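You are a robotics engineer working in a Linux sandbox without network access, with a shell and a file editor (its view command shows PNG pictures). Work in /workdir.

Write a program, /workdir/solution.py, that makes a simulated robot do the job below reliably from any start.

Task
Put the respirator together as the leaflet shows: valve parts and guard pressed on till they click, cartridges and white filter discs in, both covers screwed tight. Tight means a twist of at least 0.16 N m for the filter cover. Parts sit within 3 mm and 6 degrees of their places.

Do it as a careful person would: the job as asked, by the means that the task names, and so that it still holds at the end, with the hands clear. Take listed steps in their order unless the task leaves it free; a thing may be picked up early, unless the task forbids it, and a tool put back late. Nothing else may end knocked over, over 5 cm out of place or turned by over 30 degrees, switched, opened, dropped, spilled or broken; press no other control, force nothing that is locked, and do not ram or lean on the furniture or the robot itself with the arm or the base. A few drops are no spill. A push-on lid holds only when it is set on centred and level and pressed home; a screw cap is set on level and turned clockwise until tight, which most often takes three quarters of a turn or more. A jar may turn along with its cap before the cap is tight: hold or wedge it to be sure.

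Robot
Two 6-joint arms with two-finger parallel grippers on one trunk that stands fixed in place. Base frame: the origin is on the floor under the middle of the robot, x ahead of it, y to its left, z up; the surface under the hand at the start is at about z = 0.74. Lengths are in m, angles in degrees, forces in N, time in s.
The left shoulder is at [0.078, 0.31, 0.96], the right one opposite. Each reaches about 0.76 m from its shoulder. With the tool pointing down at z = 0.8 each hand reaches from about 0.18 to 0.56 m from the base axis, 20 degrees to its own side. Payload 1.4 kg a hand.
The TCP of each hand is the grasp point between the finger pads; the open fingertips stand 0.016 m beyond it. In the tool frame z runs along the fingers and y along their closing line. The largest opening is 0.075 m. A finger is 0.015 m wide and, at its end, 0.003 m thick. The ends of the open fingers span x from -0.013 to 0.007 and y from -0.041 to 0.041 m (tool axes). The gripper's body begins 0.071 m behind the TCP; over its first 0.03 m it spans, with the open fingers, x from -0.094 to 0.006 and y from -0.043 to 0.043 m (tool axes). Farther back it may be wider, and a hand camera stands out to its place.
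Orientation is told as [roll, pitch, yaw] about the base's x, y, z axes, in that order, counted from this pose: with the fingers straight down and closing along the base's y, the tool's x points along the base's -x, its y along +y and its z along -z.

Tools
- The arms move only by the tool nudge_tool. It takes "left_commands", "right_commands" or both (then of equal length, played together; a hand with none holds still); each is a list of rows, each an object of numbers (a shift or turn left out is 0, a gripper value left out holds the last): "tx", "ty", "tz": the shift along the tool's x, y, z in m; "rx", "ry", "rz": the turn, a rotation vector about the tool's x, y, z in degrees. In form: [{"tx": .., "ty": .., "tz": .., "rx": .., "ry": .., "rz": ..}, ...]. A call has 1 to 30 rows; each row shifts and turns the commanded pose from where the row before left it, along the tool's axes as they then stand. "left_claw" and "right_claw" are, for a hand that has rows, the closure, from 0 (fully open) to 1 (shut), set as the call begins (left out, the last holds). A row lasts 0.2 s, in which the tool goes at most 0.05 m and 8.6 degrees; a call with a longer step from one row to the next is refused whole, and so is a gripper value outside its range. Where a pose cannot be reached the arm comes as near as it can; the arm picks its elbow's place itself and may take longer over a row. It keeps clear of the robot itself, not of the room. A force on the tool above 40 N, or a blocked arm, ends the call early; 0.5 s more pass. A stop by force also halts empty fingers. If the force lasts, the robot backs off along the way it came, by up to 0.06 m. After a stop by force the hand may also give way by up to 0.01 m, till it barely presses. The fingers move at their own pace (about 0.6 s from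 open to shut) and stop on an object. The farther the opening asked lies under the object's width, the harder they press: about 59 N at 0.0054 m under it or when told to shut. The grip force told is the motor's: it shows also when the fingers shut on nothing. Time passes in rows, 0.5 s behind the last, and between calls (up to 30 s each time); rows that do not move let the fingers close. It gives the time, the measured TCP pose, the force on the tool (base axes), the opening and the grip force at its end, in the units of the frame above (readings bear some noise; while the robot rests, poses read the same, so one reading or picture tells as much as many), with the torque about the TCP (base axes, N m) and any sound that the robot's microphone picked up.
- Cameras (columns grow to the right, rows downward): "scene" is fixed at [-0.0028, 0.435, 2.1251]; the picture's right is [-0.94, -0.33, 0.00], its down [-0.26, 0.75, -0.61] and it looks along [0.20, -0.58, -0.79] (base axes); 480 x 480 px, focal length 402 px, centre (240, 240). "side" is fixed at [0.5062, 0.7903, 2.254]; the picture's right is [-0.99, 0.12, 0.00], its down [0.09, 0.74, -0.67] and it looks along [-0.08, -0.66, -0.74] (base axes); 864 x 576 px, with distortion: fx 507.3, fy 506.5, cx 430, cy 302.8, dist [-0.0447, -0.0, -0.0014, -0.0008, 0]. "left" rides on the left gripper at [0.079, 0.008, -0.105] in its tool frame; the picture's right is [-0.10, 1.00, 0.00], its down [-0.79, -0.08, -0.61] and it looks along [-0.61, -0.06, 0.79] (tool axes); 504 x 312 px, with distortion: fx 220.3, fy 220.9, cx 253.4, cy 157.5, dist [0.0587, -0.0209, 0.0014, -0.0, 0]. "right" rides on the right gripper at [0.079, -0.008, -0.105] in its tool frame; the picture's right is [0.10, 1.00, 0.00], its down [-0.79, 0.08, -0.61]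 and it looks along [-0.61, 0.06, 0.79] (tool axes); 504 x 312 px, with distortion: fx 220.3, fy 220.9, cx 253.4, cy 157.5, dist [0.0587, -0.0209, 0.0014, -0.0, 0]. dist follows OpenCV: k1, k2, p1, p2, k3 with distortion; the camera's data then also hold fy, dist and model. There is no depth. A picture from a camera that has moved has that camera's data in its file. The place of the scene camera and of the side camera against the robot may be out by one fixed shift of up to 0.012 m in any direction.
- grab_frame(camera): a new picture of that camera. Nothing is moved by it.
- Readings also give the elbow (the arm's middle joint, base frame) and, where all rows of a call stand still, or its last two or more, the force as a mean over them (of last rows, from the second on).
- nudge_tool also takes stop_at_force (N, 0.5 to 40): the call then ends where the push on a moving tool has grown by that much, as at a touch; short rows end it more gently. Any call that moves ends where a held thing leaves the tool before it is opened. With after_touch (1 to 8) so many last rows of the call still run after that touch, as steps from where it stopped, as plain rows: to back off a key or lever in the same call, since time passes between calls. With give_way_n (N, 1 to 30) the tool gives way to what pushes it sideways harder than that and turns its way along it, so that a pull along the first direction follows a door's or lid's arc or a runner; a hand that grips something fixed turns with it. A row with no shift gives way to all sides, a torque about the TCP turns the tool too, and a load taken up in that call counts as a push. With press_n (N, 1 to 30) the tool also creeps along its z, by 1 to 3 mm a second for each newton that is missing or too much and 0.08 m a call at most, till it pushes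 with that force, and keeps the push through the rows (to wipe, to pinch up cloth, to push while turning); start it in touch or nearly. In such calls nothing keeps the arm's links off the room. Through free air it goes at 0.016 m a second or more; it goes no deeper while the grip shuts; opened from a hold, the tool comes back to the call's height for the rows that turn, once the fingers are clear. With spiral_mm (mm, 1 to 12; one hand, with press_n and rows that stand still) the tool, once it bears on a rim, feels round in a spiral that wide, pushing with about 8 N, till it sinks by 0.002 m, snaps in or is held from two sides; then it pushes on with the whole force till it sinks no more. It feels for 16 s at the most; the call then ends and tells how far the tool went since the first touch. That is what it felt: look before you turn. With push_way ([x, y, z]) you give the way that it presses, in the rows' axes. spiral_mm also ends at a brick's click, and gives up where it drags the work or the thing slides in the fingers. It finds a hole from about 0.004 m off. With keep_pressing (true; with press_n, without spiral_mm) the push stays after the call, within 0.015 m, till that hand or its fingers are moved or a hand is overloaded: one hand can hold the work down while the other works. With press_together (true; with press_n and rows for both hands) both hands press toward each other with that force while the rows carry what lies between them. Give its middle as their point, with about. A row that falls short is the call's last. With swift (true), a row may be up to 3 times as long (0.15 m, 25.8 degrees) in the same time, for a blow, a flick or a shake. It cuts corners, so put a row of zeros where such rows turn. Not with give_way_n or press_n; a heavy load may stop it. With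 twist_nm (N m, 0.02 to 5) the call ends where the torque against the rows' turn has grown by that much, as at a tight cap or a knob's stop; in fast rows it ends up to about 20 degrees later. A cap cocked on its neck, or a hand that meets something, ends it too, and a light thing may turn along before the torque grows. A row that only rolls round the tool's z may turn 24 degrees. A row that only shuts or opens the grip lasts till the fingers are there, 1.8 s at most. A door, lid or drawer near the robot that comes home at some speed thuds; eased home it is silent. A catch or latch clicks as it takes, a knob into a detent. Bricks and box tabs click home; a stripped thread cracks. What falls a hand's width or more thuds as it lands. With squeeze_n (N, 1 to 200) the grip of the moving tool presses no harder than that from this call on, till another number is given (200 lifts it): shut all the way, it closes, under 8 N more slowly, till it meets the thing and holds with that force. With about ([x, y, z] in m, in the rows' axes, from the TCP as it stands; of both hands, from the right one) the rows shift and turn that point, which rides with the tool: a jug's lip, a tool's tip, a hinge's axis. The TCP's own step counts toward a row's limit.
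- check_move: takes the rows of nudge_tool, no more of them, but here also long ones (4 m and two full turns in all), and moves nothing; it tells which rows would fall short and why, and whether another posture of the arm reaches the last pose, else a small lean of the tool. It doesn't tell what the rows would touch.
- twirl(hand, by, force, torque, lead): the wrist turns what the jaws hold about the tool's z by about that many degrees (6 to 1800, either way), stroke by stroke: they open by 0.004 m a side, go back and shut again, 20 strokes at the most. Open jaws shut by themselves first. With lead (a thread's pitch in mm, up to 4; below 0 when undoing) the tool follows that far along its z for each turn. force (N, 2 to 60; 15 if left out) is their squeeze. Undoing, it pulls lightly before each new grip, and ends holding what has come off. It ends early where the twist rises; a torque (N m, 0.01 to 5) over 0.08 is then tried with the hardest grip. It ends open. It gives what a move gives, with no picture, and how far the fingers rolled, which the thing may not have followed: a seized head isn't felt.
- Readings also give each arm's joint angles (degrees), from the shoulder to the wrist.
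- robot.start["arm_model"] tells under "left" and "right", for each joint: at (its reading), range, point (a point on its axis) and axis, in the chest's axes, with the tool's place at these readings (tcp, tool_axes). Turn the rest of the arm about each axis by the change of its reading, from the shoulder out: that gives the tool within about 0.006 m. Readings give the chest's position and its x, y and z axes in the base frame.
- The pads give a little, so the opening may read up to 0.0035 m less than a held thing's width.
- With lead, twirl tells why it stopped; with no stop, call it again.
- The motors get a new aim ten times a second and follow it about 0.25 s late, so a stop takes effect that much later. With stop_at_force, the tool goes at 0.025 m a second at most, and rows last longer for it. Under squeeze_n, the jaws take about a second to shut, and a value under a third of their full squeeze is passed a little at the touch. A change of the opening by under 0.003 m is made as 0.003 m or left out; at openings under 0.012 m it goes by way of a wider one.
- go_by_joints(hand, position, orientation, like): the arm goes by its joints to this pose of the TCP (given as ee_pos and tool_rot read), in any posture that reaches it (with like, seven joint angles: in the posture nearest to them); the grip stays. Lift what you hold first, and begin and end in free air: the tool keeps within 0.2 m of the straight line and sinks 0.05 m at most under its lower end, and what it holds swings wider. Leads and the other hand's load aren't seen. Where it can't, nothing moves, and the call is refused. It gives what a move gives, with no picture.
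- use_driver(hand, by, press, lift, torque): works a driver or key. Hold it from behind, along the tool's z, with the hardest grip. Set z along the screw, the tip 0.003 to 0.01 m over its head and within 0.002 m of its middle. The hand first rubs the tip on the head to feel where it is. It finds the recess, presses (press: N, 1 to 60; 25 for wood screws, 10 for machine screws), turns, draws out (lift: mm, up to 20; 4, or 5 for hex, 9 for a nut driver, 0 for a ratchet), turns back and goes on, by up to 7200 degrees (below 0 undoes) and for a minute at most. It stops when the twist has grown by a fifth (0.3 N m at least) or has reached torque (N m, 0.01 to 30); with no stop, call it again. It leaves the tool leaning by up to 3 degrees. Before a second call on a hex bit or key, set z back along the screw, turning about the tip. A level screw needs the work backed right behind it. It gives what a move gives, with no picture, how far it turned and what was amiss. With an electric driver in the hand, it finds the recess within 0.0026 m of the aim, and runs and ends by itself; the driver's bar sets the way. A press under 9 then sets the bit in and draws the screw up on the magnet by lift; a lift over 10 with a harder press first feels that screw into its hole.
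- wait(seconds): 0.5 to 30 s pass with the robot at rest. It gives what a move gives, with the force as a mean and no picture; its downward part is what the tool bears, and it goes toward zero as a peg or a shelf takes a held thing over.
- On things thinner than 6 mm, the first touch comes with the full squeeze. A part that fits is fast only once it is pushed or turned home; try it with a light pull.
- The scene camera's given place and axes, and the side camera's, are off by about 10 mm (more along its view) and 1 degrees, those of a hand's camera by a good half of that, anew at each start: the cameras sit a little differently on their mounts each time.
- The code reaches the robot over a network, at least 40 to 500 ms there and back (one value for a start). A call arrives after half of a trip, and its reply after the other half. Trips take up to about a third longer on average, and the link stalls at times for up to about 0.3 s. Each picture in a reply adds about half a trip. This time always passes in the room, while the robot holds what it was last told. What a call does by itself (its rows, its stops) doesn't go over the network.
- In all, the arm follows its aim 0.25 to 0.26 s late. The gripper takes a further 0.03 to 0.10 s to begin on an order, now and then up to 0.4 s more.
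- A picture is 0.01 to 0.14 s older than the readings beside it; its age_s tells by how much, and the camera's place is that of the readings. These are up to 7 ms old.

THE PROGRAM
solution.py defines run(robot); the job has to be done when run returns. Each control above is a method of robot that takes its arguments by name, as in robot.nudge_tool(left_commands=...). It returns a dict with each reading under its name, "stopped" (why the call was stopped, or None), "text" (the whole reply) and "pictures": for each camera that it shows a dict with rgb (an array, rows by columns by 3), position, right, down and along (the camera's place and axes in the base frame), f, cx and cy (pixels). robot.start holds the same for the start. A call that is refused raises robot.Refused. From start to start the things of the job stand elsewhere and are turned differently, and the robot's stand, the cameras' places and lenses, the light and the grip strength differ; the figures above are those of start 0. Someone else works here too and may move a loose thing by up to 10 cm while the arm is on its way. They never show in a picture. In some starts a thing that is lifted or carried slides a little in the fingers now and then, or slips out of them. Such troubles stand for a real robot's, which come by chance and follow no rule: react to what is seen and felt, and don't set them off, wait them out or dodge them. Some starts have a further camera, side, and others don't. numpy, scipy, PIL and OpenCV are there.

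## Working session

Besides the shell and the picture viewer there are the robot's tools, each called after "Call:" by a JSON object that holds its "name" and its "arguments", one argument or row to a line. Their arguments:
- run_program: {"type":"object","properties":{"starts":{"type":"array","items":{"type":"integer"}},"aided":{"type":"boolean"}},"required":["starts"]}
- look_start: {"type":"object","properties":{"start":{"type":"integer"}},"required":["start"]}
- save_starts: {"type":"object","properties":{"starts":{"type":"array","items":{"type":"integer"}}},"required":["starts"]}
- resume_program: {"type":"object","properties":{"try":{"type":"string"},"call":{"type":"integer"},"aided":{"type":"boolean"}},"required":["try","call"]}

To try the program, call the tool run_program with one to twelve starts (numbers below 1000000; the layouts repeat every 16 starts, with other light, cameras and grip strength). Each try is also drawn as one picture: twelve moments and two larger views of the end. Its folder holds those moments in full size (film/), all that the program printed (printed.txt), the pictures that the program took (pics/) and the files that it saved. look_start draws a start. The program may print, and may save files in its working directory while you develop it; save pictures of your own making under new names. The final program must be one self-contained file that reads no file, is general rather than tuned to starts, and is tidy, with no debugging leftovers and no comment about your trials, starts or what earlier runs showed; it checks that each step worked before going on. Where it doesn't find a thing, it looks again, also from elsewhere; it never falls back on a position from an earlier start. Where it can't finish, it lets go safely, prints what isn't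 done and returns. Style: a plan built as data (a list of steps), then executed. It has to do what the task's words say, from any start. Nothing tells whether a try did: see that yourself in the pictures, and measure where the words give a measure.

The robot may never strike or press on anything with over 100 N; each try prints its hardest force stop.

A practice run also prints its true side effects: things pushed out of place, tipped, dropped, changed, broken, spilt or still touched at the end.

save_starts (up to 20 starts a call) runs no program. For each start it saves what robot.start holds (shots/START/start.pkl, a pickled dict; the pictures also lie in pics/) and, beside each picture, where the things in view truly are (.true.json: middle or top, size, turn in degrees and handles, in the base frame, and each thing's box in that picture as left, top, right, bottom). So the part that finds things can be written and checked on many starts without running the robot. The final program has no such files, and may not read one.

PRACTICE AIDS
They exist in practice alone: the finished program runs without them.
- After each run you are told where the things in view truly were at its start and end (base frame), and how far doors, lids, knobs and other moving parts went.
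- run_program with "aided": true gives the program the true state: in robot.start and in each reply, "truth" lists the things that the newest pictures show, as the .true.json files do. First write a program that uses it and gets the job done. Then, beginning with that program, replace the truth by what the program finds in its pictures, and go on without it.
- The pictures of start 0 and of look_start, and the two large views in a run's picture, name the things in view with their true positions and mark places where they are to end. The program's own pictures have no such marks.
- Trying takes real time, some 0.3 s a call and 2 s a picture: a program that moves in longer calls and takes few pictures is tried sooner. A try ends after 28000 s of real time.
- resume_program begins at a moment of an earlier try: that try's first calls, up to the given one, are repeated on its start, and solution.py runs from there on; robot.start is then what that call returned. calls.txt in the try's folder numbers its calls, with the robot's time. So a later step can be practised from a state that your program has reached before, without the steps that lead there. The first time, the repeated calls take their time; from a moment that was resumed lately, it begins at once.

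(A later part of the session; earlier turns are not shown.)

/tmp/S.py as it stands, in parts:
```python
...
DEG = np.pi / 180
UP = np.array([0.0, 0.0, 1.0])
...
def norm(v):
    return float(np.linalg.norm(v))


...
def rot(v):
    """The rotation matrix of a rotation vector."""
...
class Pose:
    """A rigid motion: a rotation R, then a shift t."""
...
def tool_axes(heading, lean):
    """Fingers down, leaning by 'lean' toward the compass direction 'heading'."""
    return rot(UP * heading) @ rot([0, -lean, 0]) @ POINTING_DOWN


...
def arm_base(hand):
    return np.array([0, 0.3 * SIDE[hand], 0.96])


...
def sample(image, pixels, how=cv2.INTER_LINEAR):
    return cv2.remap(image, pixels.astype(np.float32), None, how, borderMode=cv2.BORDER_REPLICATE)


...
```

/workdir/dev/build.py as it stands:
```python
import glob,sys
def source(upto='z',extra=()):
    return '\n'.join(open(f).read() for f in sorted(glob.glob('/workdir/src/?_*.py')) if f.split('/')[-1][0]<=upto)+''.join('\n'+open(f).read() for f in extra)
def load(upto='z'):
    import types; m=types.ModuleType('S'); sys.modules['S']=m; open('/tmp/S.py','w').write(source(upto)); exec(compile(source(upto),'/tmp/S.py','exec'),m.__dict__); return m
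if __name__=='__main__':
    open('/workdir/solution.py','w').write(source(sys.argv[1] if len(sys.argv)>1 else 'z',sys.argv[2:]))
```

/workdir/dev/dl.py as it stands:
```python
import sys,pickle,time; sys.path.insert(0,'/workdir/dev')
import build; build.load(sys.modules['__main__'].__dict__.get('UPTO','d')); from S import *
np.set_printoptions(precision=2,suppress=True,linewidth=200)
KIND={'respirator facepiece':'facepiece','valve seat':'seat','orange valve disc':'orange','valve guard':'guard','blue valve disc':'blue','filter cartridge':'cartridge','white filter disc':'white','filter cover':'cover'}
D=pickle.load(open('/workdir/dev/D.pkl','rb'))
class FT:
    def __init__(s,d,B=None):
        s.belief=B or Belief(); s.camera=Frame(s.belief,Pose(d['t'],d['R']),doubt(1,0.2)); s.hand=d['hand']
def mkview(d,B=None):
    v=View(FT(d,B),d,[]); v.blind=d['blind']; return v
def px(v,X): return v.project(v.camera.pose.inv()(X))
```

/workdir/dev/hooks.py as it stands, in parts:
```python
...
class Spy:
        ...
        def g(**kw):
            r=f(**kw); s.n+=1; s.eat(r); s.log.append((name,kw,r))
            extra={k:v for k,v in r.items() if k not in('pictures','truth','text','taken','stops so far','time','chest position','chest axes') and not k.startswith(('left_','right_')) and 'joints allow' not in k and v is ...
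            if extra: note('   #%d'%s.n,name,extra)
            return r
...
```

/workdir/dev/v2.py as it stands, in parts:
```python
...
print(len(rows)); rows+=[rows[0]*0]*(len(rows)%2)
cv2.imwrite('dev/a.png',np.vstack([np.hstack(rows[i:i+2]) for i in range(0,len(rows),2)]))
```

```bash
cd /workdir; export OMP_NUM_THREADS=1; cat > dev/v3.py <<'E'
UPTO='e'
from dl import *
import warnings; warnings.simplefilter('ignore')
ims=[]
for s,T,V in D:
    b=[t for t in T if 'board' in t['name']][0]; B=Pose(b['centre'],rot(UP*((b['yaw']+45)%90-45)*DEG))
    x,y=np.meshgrid(np.arange(0.26,-0.2,-0.002),np.arange(0.38,-0.38,-0.002),indexing='ij'); P=B(np.dstack([x,y,0*x+0.002])); P[...,2]=0.750
    st=[]
    for d in V:
        v=mkview(d); u=px(v,P); c=sample(v.rgb,u); ok=(sample(v.blind,u,cv2.INTER_NEAREST)==0)&(np.linalg.norm(P-d['t'],axis=2)<0.42)
        st.append(np.where(ok[...,None],c,np.nan))
    m=np.nan_to_num(np.nanmedian(st,0)).astype(np.uint8)[...,::-1].copy()
    cv2.circle(m,(int((0.38-0.075)/0.002),int((0.26+0.095)/0.002)),16,(0,0,255),1); cv2.putText(m,str(s),(3,14),0,.5,(0,0,255))
    ims.append(m)
cv2.imwrite('dev/a.png',np.vstack([np.hstack(ims[i:i+4]) for i in range(0,16,4)]))
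E
python3 dev/v3.py
```

```text
(no output)
```

View /workdir/dev/a.png

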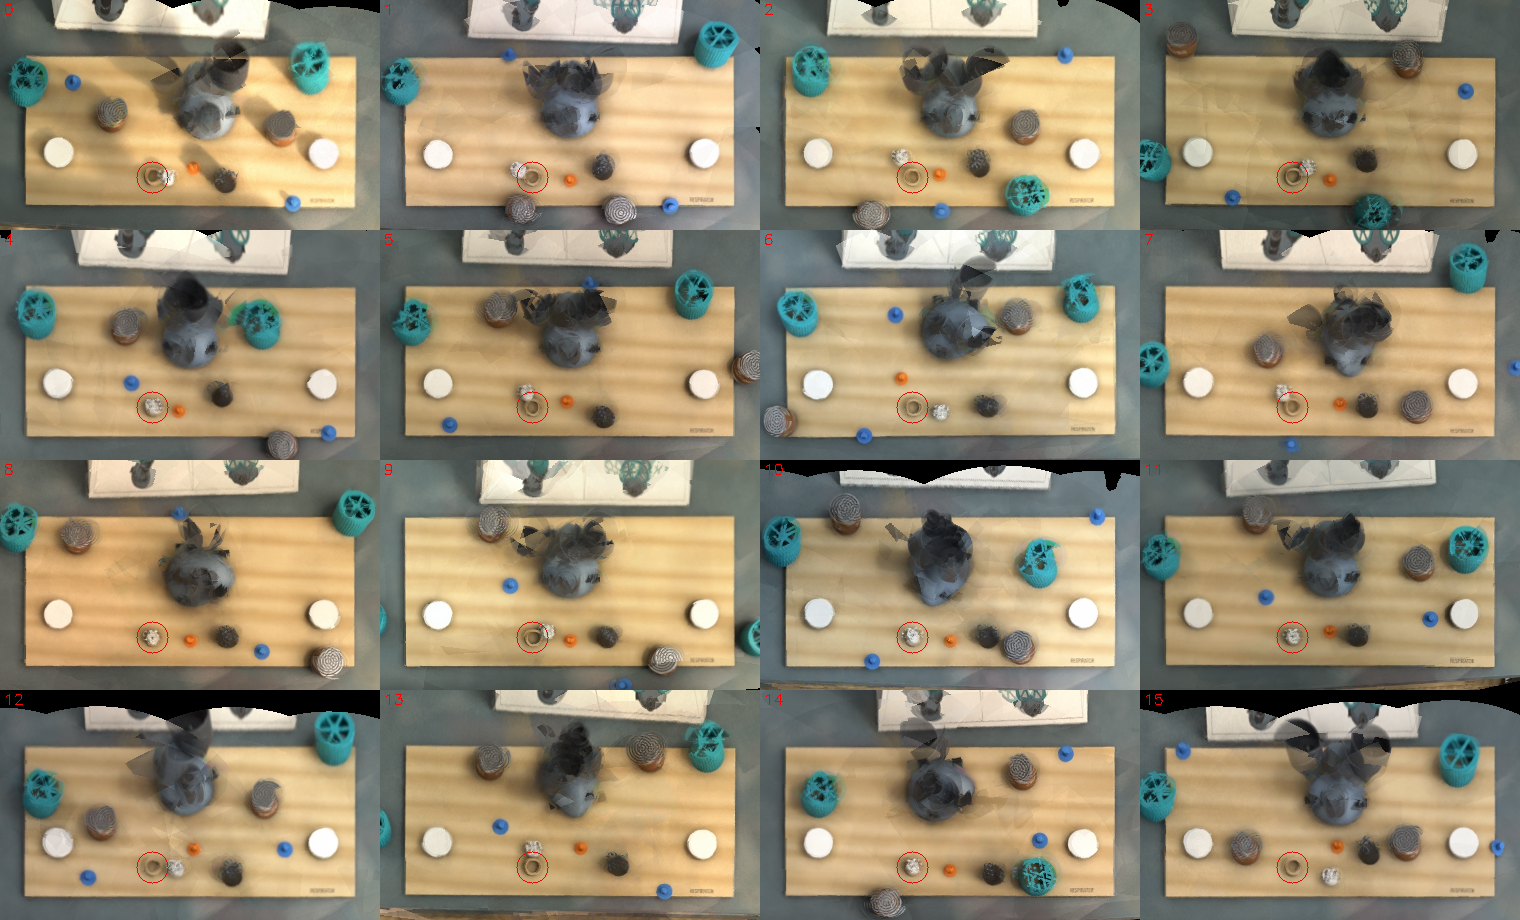

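```bash
cd /workdir; for r in 013 014 015 016 017 018 019 020 021; do d=$(ls -d runs/${r}_*|head -1); echo "== $d $(wc -l < $d/log.txt)"; done; grep -hE "over est|to [0-9.]+ est|press|heard|opened|left est" runs/017*/log.txt | sed -E 's/ +/ /g; s/face \[[^]]*\]//; s/ w .*//' | cut -c1-125 | head -70
```

```text
== runs/013_start1 47
== runs/014_start1 36
== runs/015_start1 23
== runs/016_start1 86
== runs/017_start1 83
== runs/018_start1 9
== runs/019_start1 41
== runs/020_start1 21
== runs/021_start1 5
#69 over est [47.8 10. 82.1] tilt 0.2 | true [49.3 8.3 81. ] t7 y-62.0  -88 t0 F [0.5, 0.2, 1.4]
#73 to 72 est [48.3 10.2 71.7] tilt 0.5 | true [49.4 9.3 71. ] t7 y-62.0  -88 t0 F [-0.4, -0.6, 0.9]
#77 to 66 est [49.1 6.9 62.4] tilt 0.9 | true [49.3 7.3 64. ] t8 y-62.0  -88 t0 F [-3.1, -0.6, -0.1]
#81 to 62 est [48.4 10.1 62.7] tilt 0.7 | true [48.4 11.3 64. ] t7 y-62.0  -88 t0 F [0.0, 1.1, -0.4]
#85 to 58 est [47.8 9.2 58.2] tilt 0.7 | true [48.4 11.3 59. ] t7 y-62.0  -88 t0 F [-4.0, -0.9, -0.2]
#89 to 54 est [48.1 9.1 54.8] tilt 0.4 | true [48.4 11.3 56. ] t2 y-62.0  -88 t0 F [-6.4, -1.1, 1.4]
#93 to 50 est [48. 9.5 54.3] tilt 0.4 | true [47.6 10.5 55. ] t1 y-62.0  -87 t1 F [-9.4, -1.8, 5.3]
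#96 press 4 est [48.1 9.4 54.5] tilt 0.5 | true [48.7 11.5 55. ] t0 y-62.0  -87 t0 F [2.73, 0.88, 4.78]
#98 press 8 est [48.3 9.2 54.4] tilt 0.8 | true [48.7 11.5 55. ] t0 y-62.0  -87 t0 F [0.04, 0.12, 6.59]
#100 press 12 est [48.3 9.2 54.5] tilt 1.0 | true [48.7 11.5 55. ] t0 y-62.0  -87 t1 F [-0.73, 0.16, 11.14]
#102 press 16 est [48.3 9.4 54.4] tilt 2.1 | true [48.6 10.5 54. ] t2 y-62.0  -87 t2 F [-2.83, -0.38, 14.12]
#104 press 20 est [48.8 9.4 51.4] tilt 3.4 | true [49.9 10.5 52. ] t3 y-61.0  -86 t3 F [0.5, 0.12, 16.98]
 #105 nudge_tool {'heard': 'snap', 'stops so far': '1, the hardest at 42 N'}
#106 press 25 est [48.7 9.1 50.5] tilt 4.4 | true [49.9 10.5 50. ] t4 y-61.0  -86 t5 F [-2.01, -0.85, 20.83]
#110 opened est [46.9 13. 55.4] tilt 6.3 | true [47.6 10.5 54. ] t0 y-61.0  -87 t0 F [0.24, 0.71, 0.01]
#113 left est [47.5 10.7 54.2] tilt 0.2 | true [47.6 10.5 54. ] t0 y-61.0  -87 t0 F [-1.5, 0.6, -2.4]
```

```bash
cd /workdir; for r in 013 016 019; do echo == $r; grep -hE "over est|to [0-9.]+ est|press (4|12|20|25) |heard|left est|in hand" runs/${r}*/log.txt | sed -E 's/ +/ /g; s/face \[[^]]*\]//; s/ w .*//; s/ F \[.*, / F/; s/y-?[0-9.]+ +-?[0-9]+//' | cut -c1-100 | head -42; done
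```

```text
== 013
 in hand [ 0.7 -1.4 24.1] [-15.6 6.8 -54.7]
 in hand [ 0.8 -2.3 24.2] [-14.3 6.8 -55.1]
#62 over est [ 0.4 -53.4 60.3] tilt 1.5 | true [ 0.1 -53. 61. ] t4  t0 F-0.8]
#64 over est [ -0.3 -51. 60.2] tilt 2.3 | true [ -0.8 -51. 61. ] t4  t0 F-0.6]
#109 left est [-11.1 -34. 54.9] tilt 5.8 | true [-12.5 -29.8 52. ] t60  t0 F-2.2]
== 016
 in hand [ 0.8 -0.1 24. ] [-11.5 -0.1 -56.1]
#56 over est [ 0.1 -52. 59.5] tilt 0.8 | true [ 1.1 -54.1 62. ] t2  t0 F-1.1]
#60 to 55 est [ -0.3 -50.9 54.5] tilt 1.1 | true [ 0.1 -53. 57. ] t2  t0 F-1.0]
#64 to 50 est [ -1. -49.3 51. ] tilt 1.4 | true [ 0.2 -52. 54. ] t2  t0 F2.9]
#70 press 20 est [ -1.4 -48.6 49.5] tilt 1.8 | true [ 0.2 -52. 53. ] t2  t0 F18.82]
 #71 nudge_tool {'heard': 'snap'}
#72 press 25 est [ -1.8 -48.1 48.5] tilt 1.6 | true [ -0.7 -52. 51. ] t1  t1 F22.03]
#79 left est [ -0.4 -50.8 51.1] tilt 0.6 | true [ -0.7 -51. 52. ] t0  t0 F-1.7]
 in hand [ 1.2 -0. 18.7] [-11.5 0.1 -56.1]
#109 over est [ -0.1 -51.4 77.3] tilt 0.7 | true [ -0.7 -51. 79. ] t1  t0 F0.6]
#113 to 74 est [ 0.5 -52.6 73.8] tilt 0.5 | true [ -0.7 -52. 75. ] t1  t0 F0.4]
#116 to 71 est [ 0.1 -51.7 71.9] tilt 0.4 | true [ -0.6 -50. 73. ] t1  t0 F1.3]
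#120 to 68 est [ 0.3 -52.4 67.5] tilt 0.7 | true [ -0.7 -52. 68. ] t1  t0 F3.7]
#124 to 65 est [ 0.3 -52.4 67.6] tilt 0.7 | true [ -0.7 -51. 68. ] t1  t0 F4.4]
#128 to 62 est [ 0.1 -52.1 67. ] tilt 1.0 | true [ -0.7 -51. 68. ] t1  t0 F9.4]
#130 press 4 est [ 0.2 -52.2 67. ] tilt 0.8 | true [ -0.7 -51. 68. ] t1  t0 F4.79]
#134 press 12 est [ 0. -51.8 66.6] tilt 0.6 | true [ -0.7 -51. 68. ] t0  t0 F11.56]
 #137 nudge_tool {'heard': 'snap'}
#138 press 20 est [ 0.2 -52.2 64.7] tilt 0.7 | true [ -0.7 -52. 67. ] t0  t0 F18.94]
#145 left est [ -0.1 -51.8 67. ] tilt 0.1 | true [ -0.7 -52. 67. ] t0  t0 F-3.1]
 in hand [ 2.5 0. 33.6] [-10.5 -0.1 -56.3]
#183 over est [ 0.4 -51.8 80.7] tilt 0.5 | true [ -0.7 -52. 82. ] t1  t0 F-1.0]
#187 to 74 est [ 0.2 -51.7 74. ] tilt 0.4 | true [ -0.7 -52. 75. ] t1  t0 F0.6]
#191 to 68 est [ 0.9 -53.5 66.9] tilt 1.0 | true [ -0.8 -53. 68. ] t2  t0 F-0.2]
#195 to 62 est [ 0.3 -51.8 61.2] tilt 0.8 | true [ -0.7 -52. 62. ] t2  t0 F-0.2]
#198 to 58 est [ -0.1 -51.1 58.9] tilt 0.9 | true [ -1.7 -51. 60. ] t2  t0 F0.3]
#200 to 54 est [ -0.2 -51.6 53.3] tilt 1.7 | true [ -1.7 -51. 55. ] t2  t0 F1.1]
#204 to 50 est [ -0.2 -51.2 50.9] tilt 2.1 | true [ 0.2 -51. 52. ] t3  t0 F2.7]
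#208 to 46 est [ -0.2 -50.8 50. ] tilt 2.2 | true [ 0.2 -51. 51. ] t3  t0 F6.0]
 #215 nudge_tool {'heard': 'snap'}
#216 press 20 est [ 0.2 -51.9 48.9] tilt 2.0 | true [ 0.2 -52. 50. ] t0  t0 F18.13]
#223 left est [ -0.3 -51.4 49.9] tilt 0.2 | true [ 0.2 -51. 50. ] t0  t0 F-1.0]
== 019
 in hand [ 2. -0.5 35.1] [ -4.1 0.8 -57.1]
#77 over est [48.1 10.2 80.7] tilt 0.8 | true [49.2 10.1 81. ] t1  t0 F-0.7]
#81 to 76 est [48.3 9.9 76.5] tilt 1.7 | true [49.2 9.1 77. ] t1  t0 F-0.3]
#85 to 72 est [47.9 10.9 73.1] tilt 1.6 | true [48.2 10.2 74. ] t1  t0 F-2.8]
#89 to 68 est [47.9 9.8 66.6] tilt 2.4 | true [48.2 9.2 67. ] t2  t0 F-1.1]
#93 to 64 est [48.2 10.5 65.8] tilt 2.3 | true [48.2 11.2 67. ] t1  t0 F0.2]
#97 to 60 est [48.5 10.1 65.5] tilt 1.6 | true [48.2 11.2 66. ] t0  t0 F5.6]
#99 press 4 est [48.7 10.6 65.3] tilt 1.3 | true [48.2 11.2 66. ] t0  t0 F2.38]
#108 left est [48.6 10.5 65.5] tilt 1.0 | true [48.2 10.2 66. ] t0  t0 F-2.5]
 in hand [-1.2 -1.4 12.8] [ -9.8 -0.4 -56.5]
#132 over est [48. 10.3 97.1] tilt 0.3 | true [47.2 10.2 95. ] t2  t0 F0.9]
#136 to 92 est [48.1 9.9 93.7] tilt 0.7 | true [47.2 10.2 92. ] t1  t0 F2.3]
#140 to 88 est [49. 8.5 92.7] tilt 0.3 | true [48.2 11.2 92. ] t0  t0 F5.7]
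#146 left est [48.2 11.5 92.6] tilt 0.3 | true [48.2 11.2 92. ] t0  t0 F-2.7]
```

```bash
cd /workdir; f=$(ls runs/*/body.pkl|tail -1); python3 - $f <<'E'
import pickle,sys,re,collections
R=pickle.load(open(sys.argv[1],'rb'))
seen=set()
for x,y,h,l,t in R:
    k=re.sub(r'-?[\d.]+','#',t)
    if k not in seen and len(seen)<5: seen.add(k); print(x,y,h,l,t[:600].replace('\n',' | '))
for x in (0.16,0.20,0.24,0.28,0.32):
    print(x,' | '.join(''.join('.' if 'every row' in t else 'B' if 'robot' in t or 'itself' in t else 'x' for xx,yy,h,l,t in R if xx==x and yy==y) for y in (0,-0.1,-0.2,-0.3,-0.4,-0.48)))
E
grep -n "check_move" -A3 runs/027*/calls.txt | head -5
```

```text
0.16 0 0 0 right hand would fall short: row 2 (row 2: the arm would meet the robot's body; short by 0.112 m and 0.0 degrees; no clear posture reaches the last pose from here)
0.16 0 -70 5 right hand would fall short: row 2 (row 2: the arm would meet the robot's body; short by 0.113 m and 0.0 degrees; no clear posture reaches the last pose from here; it does with the tool turned by [-1.0, 30.0, 0.0] degrees about the base axes)
0.16 -0.1 0 15 right hand would fall short: row 1, 2 (row 1: the arm would meet the robot's body; short by 0.129 m and 23.0 degrees; no clear posture reaches the last pose from here)
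0.16 -0.3 0 0 right hand would fall short: row 1, 2 (row 1: the arm would meet the robot's body; short by 0.046 m and 1.0 degrees; no clear posture reaches the last pose from here; it does with the tool turned by [-21.0, 21.0, 0.0] degrees about the base axes)
0.16 -0.48 0 0 every row is in reach
0.16 BBBB | BBBB | BBBB | BBBB | BBBB | .B..
0.2 .BB. | .BB. | .BB. | BBBB | .B.B | .B..
0.24 ..B. | .B.. | .B.. | .B.. | .B.. | .B..
0.28 .... | .... | .B.. | .B.. | .B.. | ....
0.32 .... | .... | .... | .... | .... | ....
49:49 83.3 s check_move
50:50 83.4 s check_move
51:51 83.5 s check_move
52:52 83.5 s check_move
53:53 83.6 s check_move
```

```bash
cd /workdir; f=$(ls runs/*/body.pkl|tail -1); python3 - $f <<'E'
import pickle,sys; sys.path.insert(0,'dev')
import build; build.load('a'); from S import *
R=pickle.load(open(sys.argv[1],'rb')); out=[]
for x,y,h,l,t in R:
    c=np.array([x,y,0.765]); d=c-arm_base('right')-[0.06,0,0]; g=Pose(c,tool_axes(np.arctan2(d[1],d[0])+h*DEG,l*DEG))
    cam=g([0.085,-0.008,-0.115]); out.append((round(cam[0]*1000),round(cam[1]*1000),round(cam[2]*1000),x,h,l,'.' if 'every row' in t else 'B'))
for o in sorted(out):
    if 105<o[0]<200: print('%d,%d,%d(%g/%d)%s'%(o[0],o[1],o[2],o[3],o[4],o[6]),end='  ')
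E
```

```text
106,-266,880(0.16/0)B  106,-83,872(0.2/-70).  112,-517,872(0.2/70).  112,-410,880(0.16/0).  114,-272,854(0.2/0)B  115,-308,880(0.2/0)B  117,-204,854(0.16/0)B  117,-153,872(0.2/-70).  120,-214,872(0.16/-70)B  125,-397,854(0.2/0)B  126,-460,872(0.2/70).  126,-357,880(0.2/0).  128,-308,854(0.24/0)B  129,-180,880(0.16/0)B  132,-109,854(0.16/0)B  135,-392,872(0.16/70)B  135,-256,880(0.2/0).  138,-353,854(0.24/0)B  141,-83,880(0.16/0)B  142,-418,880(0.2/0).  142,-196,854(0.2/0)B  146,-261,854(0.24/0)B  146,10,872(0.24/-70).  149,-72,872(0.24/-70).  155,-407,854(0.24/0)B  155,-308,880(0.24/0).  158,-527,872(0.24/70).  158,-174,880(0.2/0).  160,-214,872(0.2/-70)B  160,-105,854(0.2/0)B  162,-366,880(0.24/0).  163,-144,872(0.24/-70).  168,-308,854(0.28/0)B  170,-248,880(0.24/0).  171,-189,854(0.24/0)B  171,-80,880(0.2/0).  174,-468,872(0.24/70).  174,-426,880(0.24/0).  175,-392,872(0.2/70)B  175,-361,854(0.28/0)B  181,-254,854(0.28/0)B  187,19,872(0.28/-70).  188,-415,854(0.28/0).  189,-169,880(0.24/0).  189,-100,854(0.24/0).  192,-63,872(0.28/-70).  193,-311,872(0.16/-70)B  195,-308,880(0.28/0).  199,-372,880(0.28/0).  
```

```bash
cd /workdir; cat > dev/an2.py <<'E'
import pickle,glob,sys,numpy as np
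for r in sys.argv[1:]:
    L=pickle.load(open(glob.glob(f'/workdir/runs/{r}*/log.pkl')[0],'rb')); last=None; print('==',r)
    for i,(n,kw,rep) in enumerate(L):
        T=rep.get('truth') or []
        f=[t for t in T if 'facep' in t['name']]
        if not f: continue
        f=f[0]; a=np.radians(f['yaw']); R=np.array([[np.cos(a),np.sin(a),0],[-np.sin(a),np.cos(a),0],[0,0,1]]); o=[]
        for k,h in (('white',3),('cover',16.5)):
            for t in T:
                if k in t['name'] and t['centre'][2]>0.8:
                    d=R@(np.array(t['centre'])-f['centre'])*1000+[-48,-10.5,39-h]
                    if np.hypot(*d[:2])<8: o.append('%s %.0f,%.0f,%.0f'%(k[0],*d)+(' y%d'%((t['yaw']-f['yaw'])%360) if k=='cover' else ''))
        s='f%d '%f['yaw']+' '.join(o)
        if s!=last and len(o)>1: print(i,s,end=' | ')
        last=s
    print()
E
python3 dev/an2.py 022 025 | cut -c1-2200
```

```text
== 022
0 f-66 w -4,-2,92 c 0,-0,75 y9 | 3 f-59 w -4,-1,92 c 0,0,75 y12 | 4 f-59 w -4,-2,93 c -0,-1,75 y12 | 5 f-59 w -5,-1,92 c -0,1,75 y12 | 6 f-59 w -5,-1,92 c -0,1,75 y11 | 43 f-59 w -4,-1,92 c -0,1,75 y12 | 47 f-59 w -4,-2,93 c 0,0,76 y12 | 48 f-59 w -4,-2,92 c 0,0,75 y12 | 49 f-59 w -3,-2,92 c -0,-1,76 y12 | 51 f-59 w -4,-2,92 c -0,-1,75 y12 | 53 f-59 w -5,-5,93 c -0,-3,76 y11 | 55 f-59 w -4,-5,93 c -0,-3,75 y11 | 56 f-59 w -4,-5,93 c 0,-4,75 y11 | 57 f-59 w -4,-5,92 c 0,-4,75 y11 | 58 f-59 w -5,-5,93 c -0,-3,75 y11 | 59 f-59 w -4,-5,92 c -1,-4,75 y11 | 60 f-59 w -4,-5,93 c 0,-4,76 y11 | 
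== 025
0 f-58 w -3,-1,92 c -0,-0,73 y205 | 6 f-62 w -3,-1,92 c -0,0,73 y206 | 55 f-62 w -3,-2,92 c 1,-0,73 y206 | 57 f-63 w -3,-2,92 c -1,-1,73 y198 | 59 f-63 w -3,-2,92 c -0,-0,73 y188 | 60 f-64 w -3,-1,92 c -0,1,73 y189 | 61 f-64 w -2,-2,92 c 0,-1,73 y179 | 63 f-64 w -2,-2,92 c 0,-1,73 y169 | 65 f-65 w -3,-2,92 c 0,0,73 y160 | 67 f-65 w -3,-2,92 c 1,-0,73 y150 | 69 f-66 w -3,-1,91 c -0,1,72 y141 | 71 f-66 w -3,-1,91 c -1,0,72 y130 | 73 f-66 w -3,-1,92 c -0,1,72 y121 | 76 f-66 w -4,-2,92 c -1,0,72 y121 | 78 f-66 w -4,-2,92 c -1,0,72 y122 | 84 f-66 w -3,-2,92 c 0,-0,72 y122 | 86 f-66 w -4,-2,92 c -1,0,72 y113 | 88 f-66 w -4,-2,92 c -1,0,72 y102 | 90 f-66 w -4,-2,92 c -1,0,72 y93 | 92 f-66 w -4,-2,92 c -1,-1,72 y83 | 93 f-66 w -4,-2,92 c -1,-1,72 y82 | 94 f-66 w -4,-2,92 c -1,0,72 y73 | 96 f-66 w -3,-2,92 c -0,-1,72 y63 | 98 f-67 w -3,-1,92 c -0,-0,72 y54 | 100 f-67 w -3,-1,92 c -0,-0,72 y44 | 102 f-67 w -3,-2,92 c -0,-0,72 y34 | 104 f-67 w -3,-1,92 c -0,-0,72 y34 | 105 f-67 w -3,-1,92 c 0,1,72 y34 | 107 f-67 w -3,-1,92 c 0,1,72 y37 | 110 f-67 w -2,-3,92 c 1,-1,72 y37 | 112 f-67 w -3,-2,92 c -0,-0,72 y28 | 114 f-67 w -3,-1,92 c 0,1,72 y18 | 116 f-67 w -3,-1,92 c 0,1,72 y8 | 118 f-67 w -3,-1,92 c 0,1,71 y358 | 120 f-67 w -3,-1,92 c 0,1,71 y348 | 122 f-67 w -3,-2,92 c -0,-0,71 y338 | 124 f-67 w -3,-2,92 c -0,-0,71 y328 | 126 f-67 w -3,-2,92 c -0,-0,71 y318 | 128 f-67 w -3,-2,92 c -0,-0,71 y307 | 130 f-67 w -3,-2,92 c -0,-0,71 y308 | 133 f-67 w -4,-3,92 c -0,-0,71 y309 | 138 f-68 w -3,-2,92 c -0,0,71 y301 | 140 f-68 w -3,-3,92 c -0,0,71 y291 | 142 f-68 w -4,-2,92 c -0,0,71 y280 | 143 f-68 w -4,-2,92 c -1,-0,71 y280 | 144 f-68 w -3,-3,92 c 0,-1,71 y271 | 146 f-68 w -3,-3,92 c -1,-0,71 y260 | 148 f-68 w -3,-3,92 c 1,0,71 y251 | 149 f-68 w -3,-3,92 c -0,0,71 y251 | 150 f-68 w -3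,-3,92 c -1,-0,70 y241 | 152 f-68 w -4,-2,92 c -1,-0,70 y231 | 154 f-68 w -3,-3,92 c 0,-1,70 y221 | 157 f-68 w -4,-2,92 c -1,-0,70 y221 | 159 f-68 w -3,-3,92 c -1,-0,70 y222 | 165 f-68 w -3,-3,92 c 0,-1,70 y222 | 167 f-68 w -3,-3,92 c -1,-0,70 y213 | 169 f-68 w -3,-3,92 c -1,-0,70 y203 | 171 f-68 w -3,-3,92 c -1,-0,70 y192 | 173 f-68 w -3,-3,92 c -1,-0,70 y182 | 175 f-68 w -3,-3,92 c 0,-1,70 y172 | 177
```

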